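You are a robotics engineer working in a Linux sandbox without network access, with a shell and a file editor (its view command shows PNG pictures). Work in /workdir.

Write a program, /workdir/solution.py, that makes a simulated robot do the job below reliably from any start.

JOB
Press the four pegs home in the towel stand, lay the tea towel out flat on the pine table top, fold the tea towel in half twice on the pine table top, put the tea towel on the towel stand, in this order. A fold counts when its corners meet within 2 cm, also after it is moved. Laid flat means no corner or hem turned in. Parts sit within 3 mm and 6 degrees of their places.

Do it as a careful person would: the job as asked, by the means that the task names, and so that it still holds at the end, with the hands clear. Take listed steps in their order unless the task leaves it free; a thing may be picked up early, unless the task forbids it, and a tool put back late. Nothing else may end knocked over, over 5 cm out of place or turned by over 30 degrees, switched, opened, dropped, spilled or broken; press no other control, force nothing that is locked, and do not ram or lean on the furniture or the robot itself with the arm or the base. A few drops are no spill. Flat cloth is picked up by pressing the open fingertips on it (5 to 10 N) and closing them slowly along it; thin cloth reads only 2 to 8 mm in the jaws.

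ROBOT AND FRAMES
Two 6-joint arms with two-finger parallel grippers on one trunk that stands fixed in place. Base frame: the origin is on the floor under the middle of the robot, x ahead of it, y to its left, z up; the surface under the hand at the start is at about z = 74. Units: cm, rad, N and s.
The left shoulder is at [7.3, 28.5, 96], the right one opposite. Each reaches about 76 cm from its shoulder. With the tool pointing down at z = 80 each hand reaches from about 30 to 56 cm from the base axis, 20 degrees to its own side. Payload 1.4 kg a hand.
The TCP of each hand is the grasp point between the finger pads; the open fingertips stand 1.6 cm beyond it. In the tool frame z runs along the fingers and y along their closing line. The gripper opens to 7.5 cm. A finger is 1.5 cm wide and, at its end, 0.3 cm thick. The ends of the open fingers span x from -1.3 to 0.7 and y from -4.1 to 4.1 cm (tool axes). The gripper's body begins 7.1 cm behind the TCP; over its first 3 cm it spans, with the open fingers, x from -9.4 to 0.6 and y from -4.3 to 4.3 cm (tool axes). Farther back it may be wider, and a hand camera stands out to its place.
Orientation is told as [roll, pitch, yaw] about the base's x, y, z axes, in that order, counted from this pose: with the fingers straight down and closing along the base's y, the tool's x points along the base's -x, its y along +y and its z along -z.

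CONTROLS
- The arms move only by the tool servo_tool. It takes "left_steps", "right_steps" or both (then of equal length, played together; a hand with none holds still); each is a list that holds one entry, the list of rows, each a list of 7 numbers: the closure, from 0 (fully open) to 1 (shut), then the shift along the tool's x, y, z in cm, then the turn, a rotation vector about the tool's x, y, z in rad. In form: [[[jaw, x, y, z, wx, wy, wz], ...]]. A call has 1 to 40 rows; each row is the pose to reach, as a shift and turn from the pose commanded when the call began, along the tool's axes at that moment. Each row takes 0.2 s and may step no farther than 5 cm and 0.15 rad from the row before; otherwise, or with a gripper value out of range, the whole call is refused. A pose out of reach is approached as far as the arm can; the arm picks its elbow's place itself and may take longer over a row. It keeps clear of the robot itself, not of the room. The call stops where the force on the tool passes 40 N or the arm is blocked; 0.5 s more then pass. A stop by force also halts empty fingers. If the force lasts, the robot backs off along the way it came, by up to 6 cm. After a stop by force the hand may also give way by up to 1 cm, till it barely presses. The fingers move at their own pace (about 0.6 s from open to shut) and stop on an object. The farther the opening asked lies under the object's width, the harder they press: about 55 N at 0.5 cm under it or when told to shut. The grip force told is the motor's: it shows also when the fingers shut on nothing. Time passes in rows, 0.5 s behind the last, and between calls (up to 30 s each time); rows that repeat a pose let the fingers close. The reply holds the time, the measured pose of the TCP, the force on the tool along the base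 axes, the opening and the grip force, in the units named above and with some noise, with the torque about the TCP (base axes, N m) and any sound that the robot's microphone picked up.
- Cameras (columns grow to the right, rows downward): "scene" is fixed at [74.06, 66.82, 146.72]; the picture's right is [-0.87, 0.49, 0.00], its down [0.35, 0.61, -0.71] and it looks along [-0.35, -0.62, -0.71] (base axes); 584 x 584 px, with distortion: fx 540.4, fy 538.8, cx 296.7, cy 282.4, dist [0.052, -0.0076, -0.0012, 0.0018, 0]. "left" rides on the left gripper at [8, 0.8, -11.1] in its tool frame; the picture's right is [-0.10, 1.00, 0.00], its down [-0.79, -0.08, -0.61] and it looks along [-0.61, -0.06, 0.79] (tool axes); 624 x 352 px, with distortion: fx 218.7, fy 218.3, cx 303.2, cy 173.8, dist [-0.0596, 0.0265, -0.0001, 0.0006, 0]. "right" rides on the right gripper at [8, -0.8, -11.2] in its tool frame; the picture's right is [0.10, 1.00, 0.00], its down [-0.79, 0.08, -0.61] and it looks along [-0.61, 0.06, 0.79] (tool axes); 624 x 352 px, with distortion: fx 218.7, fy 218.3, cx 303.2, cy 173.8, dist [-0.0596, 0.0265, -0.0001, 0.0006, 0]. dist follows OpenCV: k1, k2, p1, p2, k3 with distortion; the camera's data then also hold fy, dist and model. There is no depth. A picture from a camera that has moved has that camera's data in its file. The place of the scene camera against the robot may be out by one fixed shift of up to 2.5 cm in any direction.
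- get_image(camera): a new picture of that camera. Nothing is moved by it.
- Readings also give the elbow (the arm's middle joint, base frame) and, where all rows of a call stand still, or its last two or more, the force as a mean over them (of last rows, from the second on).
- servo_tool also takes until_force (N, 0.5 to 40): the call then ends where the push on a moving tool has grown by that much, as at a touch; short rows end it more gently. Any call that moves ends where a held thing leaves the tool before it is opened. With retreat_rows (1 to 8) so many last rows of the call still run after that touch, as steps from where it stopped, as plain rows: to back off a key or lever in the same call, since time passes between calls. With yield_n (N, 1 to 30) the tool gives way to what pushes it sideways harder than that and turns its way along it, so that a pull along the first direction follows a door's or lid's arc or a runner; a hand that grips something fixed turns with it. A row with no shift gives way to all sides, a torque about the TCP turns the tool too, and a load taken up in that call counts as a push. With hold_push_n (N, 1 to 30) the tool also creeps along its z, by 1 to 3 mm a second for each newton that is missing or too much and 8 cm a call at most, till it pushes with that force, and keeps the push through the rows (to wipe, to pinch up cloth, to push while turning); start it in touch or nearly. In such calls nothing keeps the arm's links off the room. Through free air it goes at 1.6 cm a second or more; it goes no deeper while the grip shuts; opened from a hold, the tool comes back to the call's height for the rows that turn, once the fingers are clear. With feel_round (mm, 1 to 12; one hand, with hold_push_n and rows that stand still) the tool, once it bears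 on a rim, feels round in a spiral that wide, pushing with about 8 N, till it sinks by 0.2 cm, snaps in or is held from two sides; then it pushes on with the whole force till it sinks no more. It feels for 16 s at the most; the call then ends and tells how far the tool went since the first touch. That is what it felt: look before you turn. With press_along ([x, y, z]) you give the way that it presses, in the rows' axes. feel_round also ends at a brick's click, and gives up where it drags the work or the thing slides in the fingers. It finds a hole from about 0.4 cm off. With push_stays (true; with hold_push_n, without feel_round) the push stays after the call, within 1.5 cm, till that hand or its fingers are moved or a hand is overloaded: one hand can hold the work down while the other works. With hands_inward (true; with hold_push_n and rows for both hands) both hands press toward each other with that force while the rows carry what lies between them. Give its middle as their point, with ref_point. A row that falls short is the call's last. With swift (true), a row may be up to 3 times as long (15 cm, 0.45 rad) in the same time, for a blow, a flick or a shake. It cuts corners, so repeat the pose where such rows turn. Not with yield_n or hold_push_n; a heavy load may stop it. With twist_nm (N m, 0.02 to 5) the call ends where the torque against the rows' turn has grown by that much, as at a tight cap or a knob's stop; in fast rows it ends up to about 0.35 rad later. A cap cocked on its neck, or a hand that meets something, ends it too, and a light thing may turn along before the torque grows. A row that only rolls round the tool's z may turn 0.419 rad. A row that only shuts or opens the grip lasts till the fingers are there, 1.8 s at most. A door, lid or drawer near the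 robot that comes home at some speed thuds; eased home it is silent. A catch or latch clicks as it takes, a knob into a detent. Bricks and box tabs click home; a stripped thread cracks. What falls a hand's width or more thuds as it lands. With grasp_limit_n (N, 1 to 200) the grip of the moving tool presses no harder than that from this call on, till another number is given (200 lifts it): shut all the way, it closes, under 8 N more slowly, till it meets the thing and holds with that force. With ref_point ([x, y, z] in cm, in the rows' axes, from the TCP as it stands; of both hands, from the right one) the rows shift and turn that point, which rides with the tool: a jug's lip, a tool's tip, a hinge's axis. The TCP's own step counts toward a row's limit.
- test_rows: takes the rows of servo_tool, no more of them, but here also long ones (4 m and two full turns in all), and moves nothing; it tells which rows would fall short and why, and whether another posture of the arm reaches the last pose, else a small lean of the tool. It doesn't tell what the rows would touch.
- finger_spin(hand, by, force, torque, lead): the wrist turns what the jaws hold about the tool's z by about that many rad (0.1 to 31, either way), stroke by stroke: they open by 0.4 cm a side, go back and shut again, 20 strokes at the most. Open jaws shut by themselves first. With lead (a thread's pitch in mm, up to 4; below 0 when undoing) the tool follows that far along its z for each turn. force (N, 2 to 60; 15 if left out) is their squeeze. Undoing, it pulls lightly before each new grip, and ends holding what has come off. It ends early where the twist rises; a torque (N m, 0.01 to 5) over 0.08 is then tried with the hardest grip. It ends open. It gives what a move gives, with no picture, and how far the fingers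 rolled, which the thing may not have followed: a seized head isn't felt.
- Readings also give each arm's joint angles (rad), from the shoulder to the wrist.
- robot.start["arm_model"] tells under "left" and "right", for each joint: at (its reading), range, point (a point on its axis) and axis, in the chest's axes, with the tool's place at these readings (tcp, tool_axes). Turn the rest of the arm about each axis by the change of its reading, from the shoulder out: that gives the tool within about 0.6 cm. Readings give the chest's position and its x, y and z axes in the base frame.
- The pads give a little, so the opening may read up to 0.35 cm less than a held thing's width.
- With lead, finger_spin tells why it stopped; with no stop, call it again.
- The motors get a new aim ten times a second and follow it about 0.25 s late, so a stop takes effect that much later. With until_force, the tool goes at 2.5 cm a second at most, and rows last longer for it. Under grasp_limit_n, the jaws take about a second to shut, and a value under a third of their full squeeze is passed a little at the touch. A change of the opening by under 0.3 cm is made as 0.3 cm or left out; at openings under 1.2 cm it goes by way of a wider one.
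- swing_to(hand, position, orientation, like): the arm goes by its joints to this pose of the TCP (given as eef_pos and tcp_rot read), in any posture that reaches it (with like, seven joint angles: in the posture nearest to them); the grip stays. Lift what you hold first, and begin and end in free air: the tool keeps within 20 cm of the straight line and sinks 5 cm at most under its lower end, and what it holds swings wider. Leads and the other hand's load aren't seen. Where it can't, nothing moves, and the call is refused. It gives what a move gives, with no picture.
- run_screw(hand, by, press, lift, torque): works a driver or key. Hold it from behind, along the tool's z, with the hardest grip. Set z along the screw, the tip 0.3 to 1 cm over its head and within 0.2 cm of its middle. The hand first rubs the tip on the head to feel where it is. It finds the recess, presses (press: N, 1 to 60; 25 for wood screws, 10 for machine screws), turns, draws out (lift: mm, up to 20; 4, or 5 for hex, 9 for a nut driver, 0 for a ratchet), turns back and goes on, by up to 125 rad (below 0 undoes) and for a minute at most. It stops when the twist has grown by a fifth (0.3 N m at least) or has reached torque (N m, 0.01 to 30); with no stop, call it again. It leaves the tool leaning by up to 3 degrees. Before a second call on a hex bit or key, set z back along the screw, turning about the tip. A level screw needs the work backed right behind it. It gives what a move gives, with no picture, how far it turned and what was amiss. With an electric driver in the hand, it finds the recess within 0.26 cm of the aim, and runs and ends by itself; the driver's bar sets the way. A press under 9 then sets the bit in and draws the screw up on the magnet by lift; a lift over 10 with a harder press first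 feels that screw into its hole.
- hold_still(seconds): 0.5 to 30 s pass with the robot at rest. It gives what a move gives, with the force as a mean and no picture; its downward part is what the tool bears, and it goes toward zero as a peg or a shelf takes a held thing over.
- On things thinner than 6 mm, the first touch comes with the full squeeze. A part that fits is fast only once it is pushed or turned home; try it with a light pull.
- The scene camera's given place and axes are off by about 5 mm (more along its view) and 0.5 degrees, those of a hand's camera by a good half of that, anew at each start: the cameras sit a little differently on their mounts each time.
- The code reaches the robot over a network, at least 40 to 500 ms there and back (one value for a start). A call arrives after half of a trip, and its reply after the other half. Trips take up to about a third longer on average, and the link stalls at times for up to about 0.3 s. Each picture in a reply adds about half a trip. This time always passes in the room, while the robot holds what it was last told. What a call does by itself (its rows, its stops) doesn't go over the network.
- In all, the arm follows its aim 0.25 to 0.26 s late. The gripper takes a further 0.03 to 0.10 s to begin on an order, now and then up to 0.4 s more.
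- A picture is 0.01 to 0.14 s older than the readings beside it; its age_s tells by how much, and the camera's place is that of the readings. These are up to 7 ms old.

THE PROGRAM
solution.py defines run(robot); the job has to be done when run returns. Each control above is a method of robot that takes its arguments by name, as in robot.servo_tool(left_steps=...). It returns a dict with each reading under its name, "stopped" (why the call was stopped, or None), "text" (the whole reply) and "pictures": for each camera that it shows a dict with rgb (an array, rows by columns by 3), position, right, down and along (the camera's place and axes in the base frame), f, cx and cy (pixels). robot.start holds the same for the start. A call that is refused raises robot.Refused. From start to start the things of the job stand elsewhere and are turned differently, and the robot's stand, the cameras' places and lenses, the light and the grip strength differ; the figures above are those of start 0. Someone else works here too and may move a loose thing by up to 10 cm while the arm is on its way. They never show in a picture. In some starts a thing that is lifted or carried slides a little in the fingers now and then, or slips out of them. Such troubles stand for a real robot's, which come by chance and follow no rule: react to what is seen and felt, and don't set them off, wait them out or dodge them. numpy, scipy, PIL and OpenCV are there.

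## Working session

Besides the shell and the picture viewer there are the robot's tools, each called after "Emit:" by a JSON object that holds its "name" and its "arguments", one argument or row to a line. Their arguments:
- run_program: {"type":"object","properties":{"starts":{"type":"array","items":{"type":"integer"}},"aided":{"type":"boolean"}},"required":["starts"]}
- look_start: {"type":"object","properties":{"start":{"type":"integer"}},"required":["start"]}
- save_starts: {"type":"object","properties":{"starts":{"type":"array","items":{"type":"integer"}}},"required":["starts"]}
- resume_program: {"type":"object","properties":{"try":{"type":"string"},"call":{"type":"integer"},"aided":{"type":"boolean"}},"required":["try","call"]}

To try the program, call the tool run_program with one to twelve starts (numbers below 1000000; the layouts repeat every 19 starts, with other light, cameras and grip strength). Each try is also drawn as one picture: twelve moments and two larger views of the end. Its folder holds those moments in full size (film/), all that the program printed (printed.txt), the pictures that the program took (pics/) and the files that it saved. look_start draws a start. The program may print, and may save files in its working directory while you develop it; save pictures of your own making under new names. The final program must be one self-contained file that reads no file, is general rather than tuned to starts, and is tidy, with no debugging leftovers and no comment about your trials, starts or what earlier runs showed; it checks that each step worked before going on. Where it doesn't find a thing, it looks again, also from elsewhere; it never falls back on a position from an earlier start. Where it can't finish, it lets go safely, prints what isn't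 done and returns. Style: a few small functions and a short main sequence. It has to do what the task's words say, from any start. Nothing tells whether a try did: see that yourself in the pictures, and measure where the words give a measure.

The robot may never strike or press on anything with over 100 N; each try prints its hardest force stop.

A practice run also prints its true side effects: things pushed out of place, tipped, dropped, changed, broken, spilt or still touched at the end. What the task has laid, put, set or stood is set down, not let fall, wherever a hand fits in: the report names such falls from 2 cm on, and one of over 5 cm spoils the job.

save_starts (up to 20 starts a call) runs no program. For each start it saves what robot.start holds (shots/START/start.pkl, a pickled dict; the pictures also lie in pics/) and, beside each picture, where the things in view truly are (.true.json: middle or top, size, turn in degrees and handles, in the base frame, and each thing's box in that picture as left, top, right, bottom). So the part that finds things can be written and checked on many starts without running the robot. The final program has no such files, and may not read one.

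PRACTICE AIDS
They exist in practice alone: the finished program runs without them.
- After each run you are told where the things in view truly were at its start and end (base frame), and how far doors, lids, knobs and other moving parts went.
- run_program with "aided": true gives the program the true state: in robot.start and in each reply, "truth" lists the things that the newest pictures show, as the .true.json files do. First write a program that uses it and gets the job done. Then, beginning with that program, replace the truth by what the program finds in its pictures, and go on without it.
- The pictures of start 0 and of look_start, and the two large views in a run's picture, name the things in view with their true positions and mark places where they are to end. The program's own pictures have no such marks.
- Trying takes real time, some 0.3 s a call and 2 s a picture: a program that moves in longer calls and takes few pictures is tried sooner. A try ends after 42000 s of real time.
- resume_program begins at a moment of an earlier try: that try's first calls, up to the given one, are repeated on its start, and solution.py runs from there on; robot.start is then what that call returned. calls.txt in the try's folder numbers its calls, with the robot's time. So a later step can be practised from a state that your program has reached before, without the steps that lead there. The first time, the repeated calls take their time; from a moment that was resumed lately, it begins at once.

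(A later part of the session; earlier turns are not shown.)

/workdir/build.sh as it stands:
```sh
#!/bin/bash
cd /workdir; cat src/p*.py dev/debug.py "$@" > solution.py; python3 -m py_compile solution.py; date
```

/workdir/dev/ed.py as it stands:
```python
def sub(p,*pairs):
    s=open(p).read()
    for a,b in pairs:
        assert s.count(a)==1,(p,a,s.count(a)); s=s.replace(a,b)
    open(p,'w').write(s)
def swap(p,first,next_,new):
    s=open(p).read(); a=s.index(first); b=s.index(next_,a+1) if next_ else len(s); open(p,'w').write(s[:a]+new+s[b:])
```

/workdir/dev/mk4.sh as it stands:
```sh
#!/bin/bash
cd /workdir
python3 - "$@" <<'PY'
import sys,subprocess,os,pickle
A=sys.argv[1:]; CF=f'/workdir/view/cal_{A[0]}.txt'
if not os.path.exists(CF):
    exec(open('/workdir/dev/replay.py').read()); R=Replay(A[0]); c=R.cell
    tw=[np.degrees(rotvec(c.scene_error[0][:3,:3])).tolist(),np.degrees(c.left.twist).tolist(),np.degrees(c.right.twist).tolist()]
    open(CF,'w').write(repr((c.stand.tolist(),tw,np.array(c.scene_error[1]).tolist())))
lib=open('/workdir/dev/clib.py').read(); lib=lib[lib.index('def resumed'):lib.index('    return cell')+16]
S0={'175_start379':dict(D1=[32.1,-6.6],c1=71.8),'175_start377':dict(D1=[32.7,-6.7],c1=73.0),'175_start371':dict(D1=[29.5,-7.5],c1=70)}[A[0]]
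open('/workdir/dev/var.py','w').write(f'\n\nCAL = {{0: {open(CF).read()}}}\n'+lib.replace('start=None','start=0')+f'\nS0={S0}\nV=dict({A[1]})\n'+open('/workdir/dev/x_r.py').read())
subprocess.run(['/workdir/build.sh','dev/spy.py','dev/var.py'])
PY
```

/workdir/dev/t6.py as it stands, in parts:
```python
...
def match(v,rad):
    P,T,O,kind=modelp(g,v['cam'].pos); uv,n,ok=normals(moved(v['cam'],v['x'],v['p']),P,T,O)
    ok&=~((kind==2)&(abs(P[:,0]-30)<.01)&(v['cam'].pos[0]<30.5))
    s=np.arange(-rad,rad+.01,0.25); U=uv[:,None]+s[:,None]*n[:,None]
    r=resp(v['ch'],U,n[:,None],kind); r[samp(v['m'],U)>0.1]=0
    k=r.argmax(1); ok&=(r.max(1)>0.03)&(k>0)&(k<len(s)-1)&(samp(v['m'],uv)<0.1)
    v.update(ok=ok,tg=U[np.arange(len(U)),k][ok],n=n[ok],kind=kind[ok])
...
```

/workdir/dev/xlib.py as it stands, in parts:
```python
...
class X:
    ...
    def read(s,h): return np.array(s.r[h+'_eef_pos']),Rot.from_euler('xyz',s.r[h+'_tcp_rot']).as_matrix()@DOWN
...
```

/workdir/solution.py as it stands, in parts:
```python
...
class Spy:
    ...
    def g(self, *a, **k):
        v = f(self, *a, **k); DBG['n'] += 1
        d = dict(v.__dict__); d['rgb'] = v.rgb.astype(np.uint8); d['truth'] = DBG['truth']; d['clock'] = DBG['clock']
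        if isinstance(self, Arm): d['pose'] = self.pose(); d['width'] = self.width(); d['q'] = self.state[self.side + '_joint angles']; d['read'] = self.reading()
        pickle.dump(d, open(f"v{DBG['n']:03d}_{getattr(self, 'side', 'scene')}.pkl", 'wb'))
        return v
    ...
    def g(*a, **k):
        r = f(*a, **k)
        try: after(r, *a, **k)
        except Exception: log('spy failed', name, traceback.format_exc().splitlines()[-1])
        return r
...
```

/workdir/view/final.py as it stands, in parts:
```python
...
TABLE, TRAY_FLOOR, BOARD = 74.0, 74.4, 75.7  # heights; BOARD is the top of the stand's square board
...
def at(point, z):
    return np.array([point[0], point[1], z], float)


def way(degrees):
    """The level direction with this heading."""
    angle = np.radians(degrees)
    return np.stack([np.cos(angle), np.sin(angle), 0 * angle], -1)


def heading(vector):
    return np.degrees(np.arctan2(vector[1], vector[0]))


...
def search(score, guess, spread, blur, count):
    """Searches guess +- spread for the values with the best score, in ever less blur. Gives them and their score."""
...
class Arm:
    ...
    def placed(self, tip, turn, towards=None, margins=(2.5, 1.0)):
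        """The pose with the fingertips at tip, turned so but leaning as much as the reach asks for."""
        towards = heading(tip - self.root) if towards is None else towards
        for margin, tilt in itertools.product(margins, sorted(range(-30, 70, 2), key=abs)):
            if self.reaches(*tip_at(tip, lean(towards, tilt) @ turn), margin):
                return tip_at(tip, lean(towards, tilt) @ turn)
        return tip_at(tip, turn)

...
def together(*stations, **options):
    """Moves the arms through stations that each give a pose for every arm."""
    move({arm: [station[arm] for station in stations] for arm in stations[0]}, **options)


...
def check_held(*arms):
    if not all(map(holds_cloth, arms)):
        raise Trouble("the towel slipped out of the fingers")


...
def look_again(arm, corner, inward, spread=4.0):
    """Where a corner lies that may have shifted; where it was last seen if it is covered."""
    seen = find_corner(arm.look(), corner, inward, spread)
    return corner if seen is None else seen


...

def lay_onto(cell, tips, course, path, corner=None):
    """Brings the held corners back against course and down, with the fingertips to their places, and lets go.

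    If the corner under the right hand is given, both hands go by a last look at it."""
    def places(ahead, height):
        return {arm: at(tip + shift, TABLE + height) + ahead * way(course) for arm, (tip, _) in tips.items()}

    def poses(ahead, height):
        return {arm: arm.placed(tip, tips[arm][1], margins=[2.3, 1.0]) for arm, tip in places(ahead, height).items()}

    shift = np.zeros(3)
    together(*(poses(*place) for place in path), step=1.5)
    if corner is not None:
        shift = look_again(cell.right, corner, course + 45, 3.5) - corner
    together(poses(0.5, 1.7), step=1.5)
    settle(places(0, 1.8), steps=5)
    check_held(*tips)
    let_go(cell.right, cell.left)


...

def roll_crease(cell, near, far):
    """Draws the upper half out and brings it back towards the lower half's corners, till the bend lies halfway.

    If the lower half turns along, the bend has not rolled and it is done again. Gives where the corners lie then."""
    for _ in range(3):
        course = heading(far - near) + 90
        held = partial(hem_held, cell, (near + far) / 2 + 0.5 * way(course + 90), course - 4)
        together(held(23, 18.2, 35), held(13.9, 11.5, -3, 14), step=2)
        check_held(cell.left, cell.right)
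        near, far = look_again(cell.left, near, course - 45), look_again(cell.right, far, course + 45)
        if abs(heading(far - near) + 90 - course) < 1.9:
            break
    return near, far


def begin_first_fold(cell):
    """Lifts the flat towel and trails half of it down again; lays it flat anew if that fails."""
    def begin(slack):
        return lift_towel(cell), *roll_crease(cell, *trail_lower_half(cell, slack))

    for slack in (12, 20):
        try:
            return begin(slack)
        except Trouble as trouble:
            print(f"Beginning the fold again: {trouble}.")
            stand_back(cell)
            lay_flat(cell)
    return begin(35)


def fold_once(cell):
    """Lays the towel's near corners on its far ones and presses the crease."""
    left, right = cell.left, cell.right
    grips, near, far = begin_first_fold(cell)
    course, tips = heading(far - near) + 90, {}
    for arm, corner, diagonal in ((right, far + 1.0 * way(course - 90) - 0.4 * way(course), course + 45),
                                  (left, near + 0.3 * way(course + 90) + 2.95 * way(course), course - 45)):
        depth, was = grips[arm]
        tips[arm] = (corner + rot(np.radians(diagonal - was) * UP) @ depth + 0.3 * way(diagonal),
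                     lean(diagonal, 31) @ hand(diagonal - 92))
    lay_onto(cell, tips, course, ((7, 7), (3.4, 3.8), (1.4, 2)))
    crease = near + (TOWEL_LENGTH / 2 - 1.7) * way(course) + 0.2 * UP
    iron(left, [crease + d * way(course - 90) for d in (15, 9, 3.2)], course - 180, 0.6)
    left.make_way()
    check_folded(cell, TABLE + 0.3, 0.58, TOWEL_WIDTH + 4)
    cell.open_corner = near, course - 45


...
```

Emit:
{"name": "resume_program", "arguments": {
  "try": "175_start379",
  "call": 413,
  "aided": true
}}

```text
start 379: the program ran to its end; ended at 641 s after 33 calls; force stops 0; side effects: none; picture: runs/181_start379/film.png
truly, at the start (base frame, cm): towel stand middle [51.1, 36.0, 74.8], turned -68.0 degrees; pine peg middle [37.5, -20.9, 77.4], turned -89.0 degrees; pine peg middle [37.6, -26.1, 77.4], turned -89.0 degrees; pine peg middle [37.7, -31.3, 77.4], turned -89.0 degrees; pine peg middle [37.8, -36.5, 77.4], turned -89.0 degrees; tea towel middle [58.4, -30.1, 75.2], its own corners [[44.1, -16.2, 74.1], [46.0, -40.5, 74.1], [71.2, -42.8, 74.1], [70.9, -19.5, 74.1]], 48% lying open; pine table top top [69.5, 40.0, 74.0], turned -90.0 degrees; towel stand top [51.1, 36.0, 75.7], turned -68.0 degrees; peg tray middle [37.7, -28.7, 74.6], turned -89.0 degrees
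truly, at the end (base frame, cm): towel stand middle [50.9, 36.0, 74.8], turned -68.0 degrees; pine peg middle [66.9, 29.3, 77.6], turned -22.0 degrees; pine peg middle [57.6, 51.9, 77.5], turned 6.0 degrees; pine peg middle [35.0, 42.7, 77.5], turned 20.0 degrees; pine peg middle [44.3, 20.1, 77.5], turned -7.0 degrees; tea towel middle [49.3, -5.5, 74.3], its own corners [[30.6, -6.7, 74.8], [60.9, -20.1, 75.0], [61.2, -20.9, 74.1], [29.8, -7.9, 74.1]], 53% lying open; pine table top top [69.5, 40.0, 74.0], turned -90.0 degrees; towel stand top [50.9, 36.0, 75.7], turned -68.0 degrees; peg tray middle [37.7, -28.7, 74.6], turned -89.0 degrees
keep+Rhigh turn 0.2 -0.9 drag D -0.0 C -0.6 AD [ 1.41 -0.28  0.7 ] BC [0.62 0.58 0.9 ] crease [19.02 19.8 ]
real s 85
```

```bash
cd /workdir; cat $(ls -d runs/*_start379 | tail -1)/log.txt | grep course | tail -5| cut -c15-200; dev/mk4.sh 175_start379 "name='Rhigher', roll=[[(23,18.2,4,.5,35)],[(13.9,11.5,4,.5,-3,14)]], R=((6,10.8),(2.9,6.6),(1.2,3.0))"
```

```text
path course 68.42 D [29.6, -7.8, 74.1] C [61.2, -20.3, 74.1] A [10.08, -0.21, 8.5] B [6.41, 2.0, 10.3] L [11.14, -0.16, 6.97] R [8.27, 1.49, 9.22]
path course 68.26 D [29.6, -7.8, 74.1] C [61.2, -20.4, 74.1] A [6.54, -0.19, 5.4] B [3.12, 1.89, 6.7] L [7.57, -0.01, 3.86] R [4.91, 1.5, 5.51]
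 path course 68.26 D [29.6, -7.8, 74.1] C [61.2, -20.4, 74.1] A [4.73, -0.27, 3.4] B [1.54, 1.8, 4.0] L [5.69, -0.08, 1.87] R [3.22, 1.34, 2.71]
 down course 67.51 D [29.8, -7.9, 74.1] C [61.2, -20.9, 74.1] A [3.55, -0.48, 3.2] B [0.71, 1.16, 3.0] L [4.45, -0.27, 1.76] R [2.34, 0.84, 1.6]
 free course 67.51 D [29.8, -7.9, 74.1] C [61.2, -20.9, 74.1] A [1.41, -0.28, 0.7] B [0.62, 0.58, 0.9] L [44.26, 16.02, 20.36] R [-28.0, 19.82, 20.17]
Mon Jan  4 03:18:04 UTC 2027
```

Emit:
{"name": "resume_program", "arguments": {
  "try": "175_start379",
  "call": 413,
  "aided": true
}}

```text
start 379: the program ran to its end; ended at 641 s after 33 calls; force stops 0; side effects: none; picture: runs/182_start379/film.png
truly, at the start (base frame, cm): towel stand middle [51.1, 36.0, 74.8], turned -68.0 degrees; pine peg middle [37.5, -20.9, 77.4], turned -89.0 degrees; pine peg middle [37.6, -26.1, 77.4], turned -89.0 degrees; pine peg middle [37.7, -31.3, 77.4], turned -89.0 degrees; pine peg middle [37.8, -36.5, 77.4], turned -89.0 degrees; tea towel middle [58.4, -30.1, 75.2], its own corners [[44.1, -16.2, 74.1], [46.0, -40.5, 74.1], [71.2, -42.8, 74.1], [70.9, -19.5, 74.1]], 48% lying open; pine table top top [69.5, 40.0, 74.0], turned -90.0 degrees; towel stand top [51.1, 36.0, 75.7], turned -68.0 degrees; peg tray middle [37.7, -28.7, 74.6], turned -89.0 degrees
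truly, at the end (base frame, cm): towel stand middle [50.9, 36.0, 74.8], turned -68.0 degrees; pine peg middle [66.9, 29.3, 77.6], turned -22.0 degrees; pine peg middle [57.6, 51.9, 77.5], turned 6.0 degrees; pine peg middle [35.0, 42.7, 77.5], turned 20.0 degrees; pine peg middle [44.3, 20.1, 77.5], turned -7.0 degrees; tea towel middle [49.8, -5.8, 74.3], its own corners [[31.2, -5.6, 74.6], [60.8, -21.2, 74.9], [60.9, -21.6, 74.1], [30.1, -7.1, 74.1]], 53% lying open; pine table top top [69.5, 40.0, 74.0], turned -90.0 degrees; towel stand top [50.9, 36.0, 75.7], turned -68.0 degrees; peg tray middle [37.7, -28.7, 74.6], turned -89.0 degrees
Rhigher turn -2.5 -1.0 drag D 0.1 C -0.5 AD [ 1.83 -0.36  0.5 ] BC [0.32 0.26 0.8 ] crease [18.55 19.81]
real s 79
```

```bash
cd /workdir; cat $(ls -d runs/*_start379 | tail -1)/log.txt | grep course | tail -5 | cut -c15-200; cat dev/st5.py; python3 dev/st5.py 335
```

```text
path course 65.78 D [30.0, -7.2, 74.1] C [60.9, -21.1, 74.1] A [10.15, -0.15, 8.4] B [5.9, 2.0, 11.6] L [11.17, -0.1, 6.81] R [7.78, 1.63, 10.45]
path course 65.78 D [30.0, -7.2, 74.1] C [60.9, -21.1, 74.1] A [6.66, -0.18, 5.4] B [2.85, 1.72, 8.0] L [7.56, -0.14, 3.88] R [4.56, 1.38, 6.6]
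 path course 65.78 D [30.0, -7.2, 74.1] C [60.9, -21.1, 74.1] A [4.73, -0.28, 3.5] B [1.27, 1.56, 4.5] L [5.65, -0.06, 1.94] R [2.96, 1.26, 3.11]
 down course 64.94 D [30.1, -7.2, 74.1] C [60.9, -21.6, 74.1] A [3.56, -0.54, 3.2] B [0.7, 1.1, 3.1] L [4.47, -0.39, 1.74] R [2.34, 0.81, 1.75]
 free course 64.79 D [30.1, -7.1, 74.1] C [60.9, -21.6, 74.1] A [1.83, -0.36, 0.5] B [0.32, 0.26, 0.8] L [42.59, 17.96, 20.33] R [-28.19, 18.69, 20.15]
# corner offsets in the packet's frame (u along 2nd course, w along 1st), at the end
exec(open('/workdir/dev/dv.py').read())
np.set_printoptions(precision=1,sign=' ',floatmode='fixed')
YAW={0:-93,1:-111,2:-82,3:-65,4:-116,12:-71,13:-111,14:-106,15:-104,16:-81,17:-74,18:-68}
def stand(s):
    x=[a for a in shot(s%19)[1] if a['name']=='towel stand'][0]; k=[k for k in x if 'yaw' in k or 'turn' in k][0]; return x['centre'],x[k]+90
def frame(s):
    c,y=stand(s); return np.clip(y,*heading(at(c,0)-[8,0,0]-[7.3,28.5,0])+np.array([-8,45]))-38
R=[]
for r in sys.argv[2:]:
    for d in sorted(glob.glob(f'/workdir/runs/{r}_start*')):
        e=[x for x in map(json.loads,open(d+'/data.jsonl')) if x['kind']=='end']; s=int(d[-3:])
        if e: t=frame(s)-stand(s)[1]; R.append((f'{r}_{s}',s%19,np.array(e[0]['miss'])@np.array([way(t),way(t+90)]).T))
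for l in open('/workdir/dev/ends.txt'):
    s=int(l[:3]); c=np.array(eval(l[4:])); t=frame(s)
    if s>=int(sys.argv[1]): R.append((f'    {s}',s%19,(c-c.mean(0))@np.array([way(t),way(t+90)]).T))
F=lambda q:np.r_[q[0]-q[3],q[1]-q[2],(q[0]+q[3]-q[1]-q[2])/2]
print('            A-D u,w  B-C u,w  top-bottom u,w')
for n,l,q in R: print(n,'%2d'%l,F(q),round(norm(q[:,None]-q).max(),2))
X=np.array([F(q) for _,_,q in R]); np.set_printoptions(precision=2); print('mean',X.mean(0),'sd',X.std(0)); print(np.corrcoef(X.T)); np.save('/workdir/view/X.npy',X)
            A-D u,w  B-C u,w  top-bottom u,w
    335 12 [ 0.7 -1.5  0.3  0.1 -0.3 -0.0] 1.71
    336 13 [ 0.2  0.1  0.2  0.6  0.3 -0.8] 1.13
    337 14 [ 0.2 -1.4  0.4 -0.1 -0.7  0.7] 1.75
    338 15 [ 0.3 -1.3  0.3 -0.5 -0.3  0.5] 1.5
    339 16 [ 0.4 -1.0  0.2 -0.6  0.6  0.3] 1.13
    340 17 [ 0.5 -1.1  0.3 -0.2 -0.2 -0.4] 1.2
    341 18 [ 0.6 -1.1 -0.1 -0.0 -0.2 -0.4] 1.24
    342  0 [ 0.3  0.4  0.0  1.3  0.6 -0.6] 1.57
    343  1 [ 0.5 -0.6  1.5  1.8 -1.0 -1.2] 2.88
    344  2 [-0.2 -0.2  0.9 -0.3  0.4  0.2] 0.99
    345  3 [ 0.4 -1.1  0.2 -0.1 -0.1  0.0] 1.2
    346  4 [ 0.2  0.3  0.3  1.8  0.5 -1.0] 2.05
    347  5 [ 0.2 -0.2  0.3  0.3  0.2 -0.5] 0.71
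    348  6 [ 0.1 -0.3  0.5  0.0 -0.2 -0.4] 0.73
    349  7 [-0.0  0.6  1.2 -0.3  0.6 -0.0] 1.35
    350  8 [-0.1 -0.4  0.5 -0.1 -0.1 -0.4] 0.61
    351  9 [-0.1 -0.1  0.4 -0.4  0.2 -0.5] 0.81
    352 10 [-0.1  0.9  0.8  0.6 -0.4  0.1] 1.04
    353 11 [-0.1 -0.2  0.9 -0.9  0.5 -1.1] 1.9
    354 12 [ 0.3 -0.6  0.3  0.0 -0.3 -0.2] 0.71
    356 14 [-0.2  0.7  1.1 -0.2 -0.3  0.8] 1.63
    357 15 [ 1.0 -2.1 -0.1  0.0 -0.9  1.0] 2.53
    358 16 [-0.1 -0.2  0.6 -0.2  0.4  0.6] 0.91
    359 17 [-0.2 -0.3  0.5 -0.4  0.6  0.2] 0.92
    360 18 [-0.4  0.4  0.5 -0.5  0.1  0.3] 0.82
    361  0 [-0.6  1.1  1.3  0.6 -1.0  0.3] 2.02
    362  1 [ 0.7  0.1 -0.0  2.0  0.2 -1.2] 2.27
    363  2 [ 0.1 -0.3  0.6 -0.3 -0.0 -0.2] 0.64
    364  3 [ 0.4 -0.0  0.4  0.1  0.2 -0.2] 0.58
    365  4 [-0.3  0.4  1.1 -0.2 -0.4 -0.2] 1.12
    366  5 [-0.4  0.2  1.2 -0.6 -0.5 -0.0] 1.35
    367  6 [ 1.0 -0.5 -0.6  1.5  0.4 -1.2] 2.52
    368  7 [ 0.7 -1.1  0.1 -0.1  0.1 -0.6] 1.32
    369  8 [-0.2  0.5  0.5  0.9 -0.1 -0.6] 1.3
    370  9 [ 0.3 -1.6  0.2 -0.3 -0.3  0.5] 1.66
    371 10 [ 0.1 -0.5  0.6 -0.3 -0.1  0.3] 0.81
    372 11 [-0.2  0.6  1.3 -0.1 -0.4  0.7] 1.55
    373 12 [ 0.2 -1.0  0.5 -0.5  0.4 -0.3] 1.26
    374 13 [ 0.1 -0.2  0.6 -0.1 -0.0 -0.2] 0.58
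    375 14 [ 0.3 -1.1  0.2  0.1  0.2 -0.7] 1.28
    377 16 [ 0.4  0.8  0.4  1.6  0.0 -0.0] 1.63
    378 17 [ 0.4 -1.5  0.1 -0.1  0.1 -0.3] 1.51
    379 18 [ 0.7  0.5 -0.2  2.1  0.7 -1.0] 2.41
    380  0 [ 0.1 -0.2  0.4 -0.2  0.0  0.0] 0.45
    381  1 [ 0.0 -0.7  0.2 -0.2 -1.1 -0.7] 1.53
    382  2 [ 0.6 -1.0  0.2 -0.4  0.4 -1.1] 1.9
mean [ 0.19 -0.34  0.46  0.16 -0.03 -0.21] sd [ 0.36  0.76  0.44  0.75  0.46  0.57]
[[ 1.00 -0.58 -0.73  0.39  0.10 -0.32]
 [-0.58  1.00  0.48  0.34  0.16 -0.10]
 [-0.73  0.48  1.00 -0.24 -0.31  0.28]
 [ 0.39  0.34 -0.24  1.00  0.06 -0.51]
 [ 0.10  0.16 -0.31  0.06  1.00 -0.33]
 [-0.32 -0.10  0.28 -0.51 -0.33  1.00]]
```

```bash
cd /workdir; timeout 500 python3 dev/ft4.py 166 170 172 > view/ft4.txt 2>&1; python3 - <<'EOF'
import re,numpy as np
rows=[]
for blk in re.split(r'\n(?=\d)',open('/workdir/view/ft4.txt').read()):
    L=blk.split('\n'); m=re.match(r'(\d+) \[(.*?)\]',L[0])
    if not m: continue
    e=[float(x) for x in m[2].split()]; C=[(float(re.search(r' c (\S+)',l)[1]),[float(x) for x in re.search(r'L \[(.*?)\]',l)[1].split()],[float(x) for x in re.search(r'R \[(.*?)\]',l)[1].split()]) for l in L[1:] if ' c ' in l]
    if len(C)<2: continue
    rows.append((C[-2][0]-C[-1][0],m[1],e,(C[-2][1][1]+C[-2][2][1])/2,C[-2][1][0],C[-2][2][0]))
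for t,s,e,w,l,r in sorted(rows): print(s,'turn %4.1f side %4.1f Lahead %4.1f Rahead %4.1f | AD %4.1f %4.1f BC %4.1f %4.1f TB %4.1f %4.1f'%(t,w,l,r,*e))
EOF
```

```text
339 turn  0.1 side  0.4 Lahead 12.3 Rahead 11.6 | AD  0.4 -1.0 BC  0.2 -0.6 TB  0.6  0.3
359 turn  0.2 side  0.0 Lahead 12.3 Rahead 13.8 | AD -0.2 -0.3 BC  0.5 -0.4 TB  0.6  0.2
351 turn  0.5 side  1.1 Lahead 12.5 Rahead 13.3 | AD -0.1 -0.1 BC  0.4 -0.4 TB  0.2 -0.5
340 turn  0.6 side  0.7 Lahead 13.3 Rahead 13.9 | AD  0.5 -1.1 BC  0.3 -0.2 TB -0.2 -0.4
357 turn  0.7 side  1.0 Lahead 12.0 Rahead 12.5 | AD  1.0 -2.1 BC -0.1  0.0 TB -0.9  1.0
335 turn  0.7 side  0.8 Lahead 12.9 Rahead 14.0 | AD  0.7 -1.5 BC  0.3  0.1 TB -0.3 -0.0
358 turn  0.9 side  1.2 Lahead 13.9 Rahead 15.0 | AD -0.1 -0.2 BC  0.6 -0.2 TB  0.4  0.6
338 turn  1.0 side  1.8 Lahead 12.1 Rahead 14.3 | AD  0.3 -1.3 BC  0.3 -0.5 TB -0.3  0.5
370 turn  1.0 side  1.1 Lahead 13.4 Rahead 12.6 | AD  0.3 -1.6 BC  0.2 -0.3 TB -0.3  0.5
345 turn  1.4 side  0.9 Lahead 13.4 Rahead 12.9 | AD  0.4 -1.1 BC  0.2 -0.1 TB -0.1  0.0
366 turn  1.4 side  0.5 Lahead 14.4 Rahead 15.8 | AD -0.4  0.2 BC  1.2 -0.6 TB -0.5 -0.0
350 turn  1.4 side  1.1 Lahead 13.0 Rahead 13.3 | AD -0.1 -0.4 BC  0.5 -0.1 TB -0.1 -0.4
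360 turn  1.6 side  0.4 Lahead 14.0 Rahead 13.4 | AD -0.4  0.4 BC  0.5 -0.5 TB  0.1  0.3
363 turn  2.1 side  0.9 Lahead 12.6 Rahead 13.8 | AD  0.1 -0.3 BC  0.6 -0.3 TB -0.0 -0.2
348 turn  2.2 side  1.4 Lahead 14.1 Rahead 15.6 | AD  0.1 -0.3 BC  0.5  0.0 TB -0.2 -0.4
342 turn  2.3 side  0.8 Lahead 14.4 Rahead 15.2 | AD  0.3  0.4 BC  0.0  1.3 TB  0.6 -0.6
353 turn  2.9 side  1.4 Lahead 12.1 Rahead 10.3 | AD -0.1 -0.2 BC  0.9 -0.9 TB  0.5 -1.1
337 turn  3.0 side  2.0 Lahead 11.3 Rahead 11.5 | AD  0.2 -1.4 BC  0.4 -0.1 TB -0.7  0.7
369 turn  3.2 side  2.0 Lahead 14.3 Rahead 15.3 | AD -0.2  0.5 BC  0.5  0.9 TB -0.1 -0.6
344 turn  3.3 side  1.8 Lahead 12.9 Rahead 11.2 | AD -0.2 -0.2 BC  0.9 -0.3 TB  0.4  0.2
361 turn  3.6 side  1.6 Lahead 14.8 Rahead 11.7 | AD -0.6  1.1 BC  1.3  0.6 TB -1.0  0.3
349 turn  3.7 side  1.8 Lahead 11.6 Rahead 10.0 | AD -0.0  0.6 BC  1.2 -0.3 TB  0.6 -0.0
364 turn  3.9 side  2.0 Lahead 11.8 Rahead 10.9 | AD  0.4 -0.0 BC  0.4  0.1 TB  0.2 -0.2
365 turn  3.9 side  1.6 Lahead 12.5 Rahead 10.9 | AD -0.3  0.4 BC  1.1 -0.2 TB -0.4 -0.2
347 turn  4.0 side  2.4 Lahead 12.4 Rahead 11.8 | AD  0.2 -0.2 BC  0.3  0.3 TB  0.2 -0.5
356 turn  4.3 side  2.3 Lahead 12.4 Rahead 12.0 | AD -0.2  0.7 BC  1.1 -0.2 TB -0.3  0.8
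352 turn  4.3 side  2.1 Lahead 12.2 Rahead 13.0 | AD -0.1  0.9 BC  0.8  0.6 TB -0.4  0.1
362 turn  4.5 side  2.3 Lahead 12.3 Rahead 11.2 | AD  0.7  0.1 BC -0.0  2.0 TB  0.2 -1.2
354 turn  4.6 side  2.0 Lahead 12.1 Rahead 10.8 | AD  0.3 -0.6 BC  0.3  0.0 TB -0.3 -0.2
368 turn  4.7 side  1.9 Lahead 11.4 Rahead 10.2 | AD  0.7 -1.1 BC  0.1 -0.1 TB  0.1 -0.6
343 turn  5.0 side  2.5 Lahead 11.3 Rahead 10.5 | AD  0.5 -0.6 BC  1.5  1.8 TB -1.0 -1.2
336 turn  5.3 side  2.2 Lahead 12.0 Rahead 11.9 | AD  0.2  0.1 BC  0.2  0.6 TB  0.3 -0.8
346 turn  5.5 side  2.2 Lahead 13.0 Rahead 12.0 | AD  0.2  0.3 BC  0.3  1.8 TB  0.5 -1.0
367 turn  6.2 side  2.4 Lahead 12.3 Rahead 11.0 | AD  1.0 -0.5 BC -0.6  1.5 TB  0.4 -1.2
```

```bash
cd /workdir; python3 - <<'EOF'
exec(open('dev/ed.py').read())
s=open('src/p8_towel.py').read()
a=s.index('def roll_crease'); b=s.index('def begin_first_fold')
s=s[:a]+'''def roll_crease(cell, near, far):
    """Draws the upper half out and brings it back towards the lower half's corners, till the bend lies halfway.

    Gives where the corners lie then, and how far the lower half turned along, as it does if the right side is slack."""
    course = heading(far - near) + 90
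    held = partial(hem_held, cell, (near + far) / 2 + 0.5 * way(course + 90), course - 4)
    together(held(23, 18.2, 35), held(13.9, 11.5, -3, 14), step=2)
    check_held(cell.left, cell.right)
    near, far = look_again(cell.left, near, course - 45), look_again(cell.right, far, course + 45)
    return near, far, course - 90 - heading(far - near)


'''+s[b:]
open('src/p8_towel.py','w').write(s)
sub('src/p8_towel.py',
('''def lay_onto(cell, tips, course, path, corner=None):
    """Brings the held corners back against course and down, with the fingertips to their places, and lets go.

    If the corner under the right hand is given, both hands go by a last look at it."""
    def places(ahead, height):
        return {arm: at(tip + shift, TABLE + height) + ahead * way(course) for arm, (tip, _) in tips.items()}

    def poses(ahead, height):
        return {arm: arm.placed(tip, tips[arm][1], margins=[2.3, 1.0]) for arm, tip in places(ahead, height).items()}
''','''def lay_onto(cell, tips, course, path, corner=None):
    """Brings the held corners back against course and down, with the fingertips to their places, and lets go.

    The path tells how far ahead and how high the hands pass, and how much higher the right one does.
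    If the corner under the right hand is given, both hands go by a last look at it."""
    def places(ahead, height, higher=0.0):
        return {arm: at(tip + shift, TABLE + height + higher * (arm is cell.right)) + ahead * way(course)
                for arm, (tip, _) in tips.items()}

    def poses(*place):
        return {arm: arm.placed(tip, tips[arm][1], margins=[2.3, 1.0]) for arm, tip in places(*place).items()}
'''),
('''    """Lays the towel's near corners on its far ones and presses the crease."""
    left, right = cell.left, cell.right
    grips, near, far = begin_first_fold(cell)
''','''    """Lays the towel's near corners on its far ones and presses the crease.

    A slack right side is carried higher, so that its bend rolls on and does not drag the lower half along."""
    left, right = cell.left, cell.right
    grips, near, far, turned = begin_first_fold(cell)
'''),
('''    lay_onto(cell, tips, course, ((7, 7), (3.4, 3.8), (1.4, 2)))
''','''    higher = np.interp(turned, [1.5, 5.5], [0, 3.6])
    lay_onto(cell, tips, course, ((7, 7, higher), (3.4, 3.8, 0.65 * higher), (1.4, 2, 0.22 * higher)))
'''))
EOF
python3 dev/final.py; cp view/final.py solution.py; cd /tmp; python3 -c "
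import runpy; g=runpy.run_path('/workdir/solution.py'); print('ok', g['run'])"; cd /workdir; python3 -m pyflakes solution.py 2>&1 | head; grep -n "log(" solution.py; cp view/final.py view/final_183.py
```

```text
big find_miss 30
big shake_out 26
1601 lines ['log(']
ok <function run at 0x7fc68a1def20>
python3.13: No module named pyflakes
289:    change = np.nan_to_num(sample(np.log((view.rgb + 30) / (before.rgb + 30)), view.project(grid)))
368:    image = np.where(view.hidden, np.nan, np.log(red * blue / green ** 2))
```

Emit:
{"name": "run_program", "arguments": {
  "starts": [376,383,384,385,386,387,388,389,390,391,392,393]
}}

```text
start 376: the program ran to its end; ended at 880 s after 594 calls; force stops 0; side effects: none; picture: runs/183_start376/film.png
truly, at the start (base frame, cm): towel stand middle [51.7, 41.1, 74.8], turned -104.0 degrees; pine peg middle [36.8, -19.1, 77.4], turned -89.0 degrees; pine peg middle [36.9, -24.3, 77.4], turned -89.0 degrees; pine peg middle [36.9, -29.5, 77.4], turned -89.0 degrees; pine peg middle [37.0, -34.7, 77.4], turned -89.0 degrees; tea towel middle [58.4, -30.1, 75.2], its own corners [[44.1, -16.2, 74.1], [46.0, -40.5, 74.1], [71.2, -42.8, 74.1], [70.9, -19.5, 74.1]], 48% lying open; pine table top top [69.5, 40.0, 74.0], turned -90.0 degrees; towel stand top [51.7, 41.1, 75.7], turned -104.0 degrees; peg tray middle [36.9, -26.9, 74.6], turned -89.0 degrees
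truly, at the end (base frame, cm): towel stand middle [51.6, 41.1, 74.8], turned -104.0 degrees; pine peg middle [60.5, 26.3, 77.5], turned -27.0 degrees; pine peg middle [66.4, 50.0, 77.5], turned 1.0 degrees; pine peg middle [42.7, 55.9, 77.5], turned 25.0 degrees; pine peg middle [36.8, 32.2, 77.5], turned 8.0 degrees; tea towel middle [52.5, 42.6, 76.5], its own corners [[40.9, 40.2, 76.2], [41.9, 38.8, 75.8], [40.6, 38.7, 75.9], [40.7, 37.7, 76.1]], 27% lying open; pine table top top [69.5, 40.0, 74.0], turned -90.0 degrees; towel stand top [51.6, 41.1, 75.7], turned -104.0 degrees; peg tray middle [36.9, -26.9, 74.6], turned -89.0 degrees

start 383: the program ran to its end; ended at 860 s after 549 calls; force stops 0; side effects: none; picture: runs/183_start383/film.png
truly, at the start (base frame, cm): towel stand middle [51.1, 34.1, 74.8], turned -65.0 degrees; pine peg middle [35.9, -23.4, 77.4], turned -89.0 degrees; pine peg middle [36.0, -28.6, 77.4], turned -89.0 degrees; pine peg middle [36.1, -33.8, 77.4], turned -89.0 degrees; pine peg middle [36.2, -39.0, 77.4], turned -89.0 degrees; tea towel middle [58.4, -30.1, 75.2], its own corners [[44.1, -16.2, 74.1], [46.0, -40.5, 74.1], [71.2, -42.8, 74.1], [70.9, -19.5, 74.1]], 48% lying open; pine table top top [69.5, 40.0, 74.0], turned -90.0 degrees; towel stand top [51.1, 34.1, 75.7], turned -65.0 degrees; peg tray middle [36.0, -31.2, 74.6], turned -89.0 degrees
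truly, at the end (base frame, cm): towel stand middle [51.0, 34.1, 74.8], turned -65.0 degrees; pine peg middle [34.8, 40.1, 77.5], turned -1.0 degrees; pine peg middle [57.0, 50.3, 77.5], turned 11.0 degrees; pine peg middle [67.2, 28.2, 77.5], turned -1.0 degrees; pine peg middle [45.1, 17.9, 77.5], turned -7.0 degrees; tea towel middle [52.6, 34.7, 76.2], its own corners [[42.4, 27.5, 76.2], [41.9, 27.8, 75.8], [42.1, 28.2, 76.0], [42.3, 28.8, 76.1]], 27% lying open; pine table top top [69.5, 40.0, 74.0], turned -90.0 degrees; towel stand top [51.0, 34.1, 75.7], turned -65.0 degrees; peg tray middle [36.0, -31.2, 74.6], turned -89.0 degrees

start 384: the program ran to its end; ended at 942 s after 563 calls; force stops 0; side effects: none; picture: runs/183_start384/film.png
truly, at the start (base frame, cm): towel stand middle [52.1, 24.2, 74.8], turned -116.0 degrees; pine peg middle [36.4, -20.9, 77.4], turned -86.0 degrees; pine peg middle [36.8, -26.1, 77.4], turned -86.0 degrees; pine peg middle [37.2, -31.3, 77.4], turned -86.0 degrees; pine peg middle [37.5, -36.5, 77.4], turned -86.0 degrees; tea towel middle [58.4, -30.1, 75.2], its own corners [[44.1, -16.2, 74.1], [46.0, -40.5, 74.1], [71.2, -42.8, 74.1], [70.9, -19.5, 74.1]], 48% lying open; pine table top top [69.5, 40.0, 74.0], turned -90.0 degrees; towel stand top [52.1, 24.2, 75.7], turned -116.0 degrees; peg tray middle [37.0, -28.7, 74.6], turned -86.0 degrees
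truly, at the end (base frame, cm): towel stand middle [52.0, 24.2, 74.8], turned -116.0 degrees; pine peg middle [68.3, 29.8, 77.5], turned -20.0 degrees; pine peg middle [46.3, 40.5, 77.5], turned 2.0 degrees; pine peg middle [35.6, 18.5, 77.5], turned -22.0 degrees; pine peg middle [57.6, 7.9, 77.5], turned -15.0 degrees; tea towel middle [52.9, 23.5, 76.5], its own corners [[40.7, 25.1, 76.2], [41.3, 25.4, 75.8], [41.2, 25.5, 76.0], [41.3, 26.1, 76.2]], 25% lying open; pine table top top [69.5, 40.0, 74.0], turned -90.0 degrees; towel stand top [52.0, 24.2, 75.7], turned -116.0 degrees; peg tray middle [37.0, -28.7, 74.6], turned -86.0 degrees

start 385: the program ran to its end; ended at 866 s after 556 calls; force stops 0; side effects: none; picture: runs/183_start385/film.png
truly, at the start (base frame, cm): towel stand middle [49.5, 34.2, 74.8], turned -69.0 degrees; pine peg middle [38.3, -23.5, 77.4], turned -93.0 degrees; pine peg middle [38.0, -28.7, 77.4], turned -93.0 degrees; pine peg middle [37.7, -33.9, 77.4], turned -93.0 degrees; pine peg middle [37.4, -39.1, 77.4], turned -93.0 degrees; tea towel middle [58.4, -30.1, 75.2], its own corners [[44.1, -16.2, 74.1], [46.0, -40.5, 74.1], [71.2, -42.8, 74.1], [70.9, -19.5, 74.1]], 48% lying open; pine table top top [69.5, 40.0, 74.0], turned -90.0 degrees; towel stand top [49.5, 34.2, 75.7], turned -69.0 degrees; peg tray middle [37.8, -31.3, 74.6], turned -93.0 degrees
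truly, at the end (base frame, cm): towel stand middle [49.2, 34.2, 74.8], turned -69.0 degrees; pine peg middle [56.3, 50.0, 77.5], turned 1.0 degrees; pine peg middle [33.4, 41.2, 77.5], turned 4.0 degrees; pine peg middle [65.0, 27.2, 77.5], turned -4.0 degrees; pine peg middle [42.2, 18.5, 77.5], turned -11.0 degrees; tea towel middle [48.7, 35.4, 76.2], its own corners [[38.8, 27.3, 76.2], [39.0, 28.0, 75.8], [38.7, 28.6, 75.9], [38.8, 28.1, 76.2]], 27% lying open; pine table top top [69.5, 40.0, 74.0], turned -90.0 degrees; towel stand top [49.2, 34.2, 75.7], turned -69.0 degrees; peg tray middle [37.8, -31.3, 74.6], turned -93.0 degrees

start 386: the program ran to its end; ended at 881 s after 559 calls; force stops 0; side effects: none; picture: runs/183_start386/film.png
truly, at the start (base frame, cm): towel stand middle [50.0, 33.9, 74.8], turned -97.0 degrees; pine peg middle [35.8, -19.5, 77.4], turned -89.0 degrees; pine peg middle [35.9, -24.7, 77.4], turned -89.0 degrees; pine peg middle [36.0, -29.9, 77.4], turned -89.0 degrees; pine peg middle [36.0, -35.1, 77.4], turned -89.0 degrees; tea towel middle [58.4, -30.1, 75.2], its own corners [[44.1, -16.2, 74.1], [46.0, -40.5, 74.1], [71.2, -42.8, 74.1], [70.9, -19.5, 74.1]], 48% lying open; pine table top top [69.5, 40.0, 74.0], turned -90.0 degrees; towel stand top [50.0, 33.9, 75.7], turned -97.0 degrees; peg tray middle [35.9, -27.3, 74.6], turned -89.0 degrees
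truly, at the end (base frame, cm): towel stand middle [49.8, 33.9, 74.8], turned -97.0 degrees; pine peg middle [39.2, 47.6, 77.5], turned 3.0 degrees; pine peg middle [63.4, 44.6, 77.5], turned -3.0 degrees; pine peg middle [60.4, 20.3, 77.5], turned -17.0 degrees; pine peg middle [36.2, 23.3, 77.5], turned -8.0 degrees; tea towel middle [49.0, 34.7, 76.3], its own corners [[37.4, 30.5, 76.3], [37.9, 31.3, 75.8], [37.5, 31.2, 75.9], [37.0, 30.9, 76.1]], 27% lying open; pine table top top [69.5, 40.0, 74.0], turned -90.0 degrees; towel stand top [49.8, 33.9, 75.7], turned -97.0 degrees; peg tray middle [35.9, -27.3, 74.6], turned -89.0 degrees

start 387: the program ran to its end; ended at 773 s after 540 calls; force stops 0; side effects: none; picture: runs/183_start387/film.png
truly, at the start (base frame, cm): towel stand middle [48.9, 41.0, 74.8], turned -74.0 degrees; pine peg middle [37.4, -23.5, 77.4], turned -94.0 degrees; pine peg middle [37.1, -28.7, 77.4], turned -94.0 degrees; pine peg middle [36.8, -33.9, 77.4], turned -94.0 degrees; pine peg middle [36.5, -39.1, 77.4], turned -94.0 degrees; tea towel middle [58.4, -30.1, 75.2], its own corners [[44.1, -16.2, 74.1], [46.0, -40.5, 74.1], [71.2, -42.8, 74.1], [70.9, -19.5, 74.1]], 48% lying open; pine table top top [69.5, 40.0, 74.0], turned -90.0 degrees; towel stand top [48.9, 41.0, 75.7], turned -74.0 degrees; peg tray middle [37.0, -31.3, 74.6], turned -94.0 degrees
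truly, at the end (base frame, cm): towel stand middle [48.7, 40.9, 74.8], turned -74.0 degrees; pine peg middle [33.6, 49.3, 77.5], turned 12.0 degrees; pine peg middle [57.1, 56.0, 77.5], turned 12.0 degrees; pine peg middle [63.8, 32.5, 77.5], turned 14.0 degrees; pine peg middle [40.2, 25.9, 77.5], turned 0.0 degrees; tea towel middle [49.0, 41.0, 76.4], its own corners [[38.1, 35.0, 76.3], [38.8, 34.7, 75.8], [38.4, 35.0, 75.9], [38.3, 35.3, 76.1]], 26% lying open; pine table top top [69.5, 40.0, 74.0], turned -90.0 degrees; towel stand top [48.7, 40.9, 75.7], turned -74.0 degrees; peg tray middle [37.0, -31.3, 74.6], turned -94.0 degrees

start 388: the program ran to its end; ended at 832 s after 538 calls; force stops 0; side effects: none; picture: runs/183_start388/film.png
truly, at the start (base frame, cm): towel stand middle [50.2, 30.3, 74.8], turned -72.0 degrees; pine peg middle [37.4, -20.1, 77.4], turned -91.0 degrees; pine peg middle [37.3, -25.3, 77.4], turned -91.0 degrees; pine peg middle [37.3, -30.5, 77.4], turned -91.0 degrees; pine peg middle [37.2, -35.7, 77.4], turned -91.0 degrees; tea towel middle [58.4, -30.1, 75.2], its own corners [[44.1, -16.2, 74.1], [46.0, -40.5, 74.1], [71.2, -42.8, 74.1], [70.9, -19.5, 74.1]], 48% lying open; pine table top top [69.5, 40.0, 74.0], turned -90.0 degrees; towel stand top [50.2, 30.3, 75.7], turned -72.0 degrees; peg tray middle [37.3, -27.9, 74.6], turned -91.0 degrees
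truly, at the end (base frame, cm): towel stand middle [50.0, 30.3, 74.8], turned -72.0 degrees; pine peg middle [65.4, 22.5, 77.5], turned -33.0 degrees; pine peg middle [57.7, 45.7, 77.5], turned 1.0 degrees; pine peg middle [34.5, 38.0, 77.5], turned 4.0 degrees; pine peg middle [42.4, 14.7, 77.6], turned -19.0 degrees; tea towel middle [49.1, 30.2, 76.4], its own corners [[39.5, 23.0, 76.3], [39.4, 23.9, 75.9], [39.0, 24.1, 76.1], [39.4, 23.3, 76.1]], 26% lying open; pine table top top [69.5, 40.0, 74.0], turned -90.0 degrees; towel stand top [50.0, 30.3, 75.7], turned -72.0 degrees; peg tray middle [37.3, -27.9, 74.6], turned -91.0 degrees

start 389: the program ran to its end; ended at 851 s after 531 calls; force stops 0; side effects: none; picture: runs/183_start389/film.png
truly, at the start (base frame, cm): towel stand middle [50.0, 35.6, 74.8], turned -95.0 degrees; pine peg middle [37.8, -24.1, 77.4], turned -89.0 degrees; pine peg middle [37.9, -29.3, 77.4], turned -89.0 degrees; pine peg middle [38.0, -34.5, 77.4], turned -89.0 degrees; pine peg middle [38.1, -39.7, 77.4], turned -89.0 degrees; tea towel middle [58.4, -30.1, 75.2], its own corners [[44.1, -16.2, 74.1], [46.0, -40.5, 74.1], [71.2, -42.8, 74.1], [70.9, -19.5, 74.1]], 48% lying open; pine table top top [69.5, 40.0, 74.0], turned -90.0 degrees; towel stand top [50.0, 35.6, 75.7], turned -95.0 degrees; peg tray middle [37.9, -31.9, 74.6], turned -89.0 degrees
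truly, at the end (base frame, cm): towel stand middle [50.0, 35.6, 74.8], turned -95.0 degrees; pine peg middle [63.2, 46.6, 77.5], turned 1.0 degrees; pine peg middle [38.9, 48.8, 77.5], turned 21.0 degrees; pine peg middle [61.1, 22.3, 77.5], turned -5.0 degrees; pine peg middle [36.7, 24.5, 77.5], turned 2.0 degrees; tea towel middle [50.1, 36.3, 76.3], its own corners [[38.6, 32.0, 76.2], [38.7, 34.0, 75.8], [38.3, 32.8, 75.8], [38.2, 32.1, 76.1]], 27% lying open; pine table top top [69.5, 40.0, 74.0], turned -90.0 degrees; towel stand top [50.0, 35.6, 75.7], turned -95.0 degrees; peg tray middle [37.9, -31.9, 74.6], turned -89.0 degrees

start 390: the program ran to its end; ended at 795 s after 565 calls; force stops 0; side effects: none; picture: runs/183_start390/film.png
truly, at the start (base frame, cm): towel stand middle [51.4, 29.5, 74.8], turned -75.0 degrees; pine peg middle [36.8, -19.6, 77.4], turned -87.0 degrees; pine peg middle [37.1, -24.8, 77.4], turned -87.0 degrees; pine peg middle [37.3, -30.0, 77.4], turned -87.0 degrees; pine peg middle [37.6, -35.2, 77.4], turned -87.0 degrees; tea towel middle [58.4, -30.1, 75.2], its own corners [[44.1, -16.2, 74.1], [46.0, -40.5, 74.1], [71.2, -42.8, 74.1], [70.9, -19.5, 74.1]], 48% lying open; pine table top top [69.5, 40.0, 74.0], turned -90.0 degrees; towel stand top [51.4, 29.5, 75.7], turned -75.0 degrees; peg tray middle [37.2, -27.4, 74.6], turned -87.0 degrees
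truly, at the end (base frame, cm): towel stand middle [51.2, 29.4, 74.8], turned -74.0 degrees; pine peg middle [36.1, 37.8, 77.5], turned -8.0 degrees; pine peg middle [59.6, 44.5, 77.5], turned -1.0 degrees; pine peg middle [66.3, 21.0, 77.5], turned -9.0 degrees; pine peg middle [42.8, 14.4, 77.5], turned -14.0 degrees; tea towel middle [52.0, 29.5, 76.6], its own corners [[41.6, 25.4, 76.0], [43.0, 25.3, 75.8], [41.3, 23.6, 75.8], [41.3, 24.6, 75.9]], 26% lying open; pine table top top [69.5, 40.0, 74.0], turned -90.0 degrees; towel stand top [51.2, 29.4, 75.7], turned -74.0 degrees; peg tray middle [37.2, -27.5, 74.6], turned -87.0 degrees

start 391: the program ran to its end; ended at 898 s after 642 calls; force stops 0; side effects: none; picture: runs/183_start391/film.png
truly, at the start (base frame, cm): towel stand middle [51.5, 37.4, 74.8], turned -100.0 degrees; pine peg middle [36.8, -21.0, 77.4], turned -94.0 degrees; pine peg middle [36.4, -26.2, 77.4], turned -94.0 degrees; pine peg middle [36.1, -31.4, 77.4], turned -94.0 degrees; pine peg middle [35.8, -36.5, 77.4], turned -94.0 degrees; tea towel middle [58.4, -30.1, 75.2], its own corners [[44.1, -16.2, 74.1], [46.0, -40.5, 74.1], [71.2, -42.8, 74.1], [70.9, -19.5, 74.1]], 48% lying open; pine table top top [69.5, 40.0, 74.0], turned -90.0 degrees; towel stand top [51.5, 37.4, 75.7], turned -100.0 degrees; peg tray middle [36.3, -28.8, 74.6], turned -94.0 degrees
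truly, at the end (base frame, cm): towel stand middle [51.5, 37.4, 74.8], turned -100.0 degrees; pine peg middle [61.3, 23.2, 77.5], turned -27.0 degrees; pine peg middle [65.7, 47.2, 77.5], turned -1.0 degrees; pine peg middle [41.7, 51.6, 77.5], turned 19.0 degrees; pine peg middle [37.1, 27.6, 77.5], turned 6.0 degrees; tea towel middle [52.1, 37.0, 76.6], its own corners [[40.2, 36.3, 75.8], [41.4, 31.7, 75.8], [39.9, 34.4, 75.8], [40.9, 33.9, 76.2]], 27% lying open; pine table top top [69.5, 40.0, 74.0], turned -90.0 degrees; towel stand top [51.5, 37.4, 75.7], turned -100.0 degrees; peg tray middle [36.3, -28.8, 74.6], turned -94.0 degrees

start 392: the program ran to its end; ended at 846 s after 576 calls; force stops 0; side effects: none; picture: runs/183_start392/film.png
truly, at the start (base frame, cm): towel stand middle [51.6, 34.6, 74.8], turned -71.0 degrees; pine peg middle [36.3, -24.1, 77.4], turned -87.0 degrees; pine peg middle [36.5, -29.3, 77.4], turned -87.0 degrees; pine peg middle [36.7, -34.5, 77.4], turned -87.0 degrees; pine peg middle [37.0, -39.7, 77.4], turned -87.0 degrees; tea towel middle [58.4, -30.1, 75.2], its own corners [[44.1, -16.2, 74.1], [46.0, -40.5, 74.1], [71.2, -42.8, 74.1], [70.9, -19.5, 74.1]], 48% lying open; pine table top top [69.5, 40.0, 74.0], turned -90.0 degrees; towel stand top [51.6, 34.6, 75.7], turned -71.0 degrees; peg tray middle [36.6, -31.9, 74.6], turned -87.0 degrees
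truly, at the end (base frame, cm): towel stand middle [51.6, 34.6, 74.8], turned -71.0 degrees; pine peg middle [36.1, 42.3, 77.5], turned 8.0 degrees; pine peg middle [59.2, 50.1, 77.5], turned 14.0 degrees; pine peg middle [67.1, 27.0, 77.5], turned 2.0 degrees; pine peg middle [43.9, 19.2, 77.5], turned -3.0 degrees; tea towel middle [51.8, 34.8, 76.5], its own corners [[41.4, 28.0, 76.3], [41.5, 28.6, 75.8], [41.4, 28.6, 76.0], [41.2, 29.5, 76.2]], 26% lying open; pine table top top [69.5, 40.0, 74.0], turned -90.0 degrees; towel stand top [51.6, 34.6, 75.7], turned -71.0 degrees; peg tray middle [36.6, -31.9, 74.6], turned -87.0 degrees

start 393: the program ran to its end; ended at 788 s after 538 calls; force stops 0; side effects: none; picture: runs/183_start393/film.png
truly, at the start (base frame, cm): towel stand middle [51.1, 26.8, 74.8], turned -111.0 degrees; pine peg middle [37.1, -19.8, 77.4], turned -92.0 degrees; pine peg middle [36.9, -25.0, 77.4], turned -92.0 degrees; pine peg middle [36.7, -30.2, 77.4], turned -92.0 degrees; pine peg middle [36.5, -35.4, 77.4], turned -92.0 degrees; tea towel middle [58.4, -30.1, 75.2], its own corners [[44.1, -16.2, 74.1], [46.0, -40.5, 74.1], [71.2, -42.8, 74.1], [70.9, -19.5, 74.1]], 48% lying open; pine table top top [69.5, 40.0, 74.0], turned -90.0 degrees; towel stand top [51.1, 26.8, 75.7], turned -111.0 degrees; peg tray middle [36.8, -27.6, 74.6], turned -92.0 degrees
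truly, at the end (base frame, cm): towel stand middle [50.8, 26.9, 74.8], turned -111.0 degrees; pine peg middle [35.1, 19.8, 77.5], turned -47.0 degrees; pine peg middle [66.6, 34.0, 77.5], turned -15.0 degrees; pine peg middle [43.7, 42.6, 77.5], turned 9.0 degrees; pine peg middle [58.0, 11.2, 77.5], turned -12.0 degrees; tea towel middle [51.5, 27.1, 76.3], its own corners [[39.4, 27.5, 76.3], [39.6, 27.1, 75.8], [39.1, 27.3, 75.9], [39.1, 27.4, 76.1]], 27% lying open; pine table top top [69.5, 40.0, 74.0], turned -90.0 degrees; towel stand top [50.8, 26.9, 75.7], turned -111.0 degrees; peg tray middle [36.8, -27.6, 74.6], turned -92.0 degrees
```

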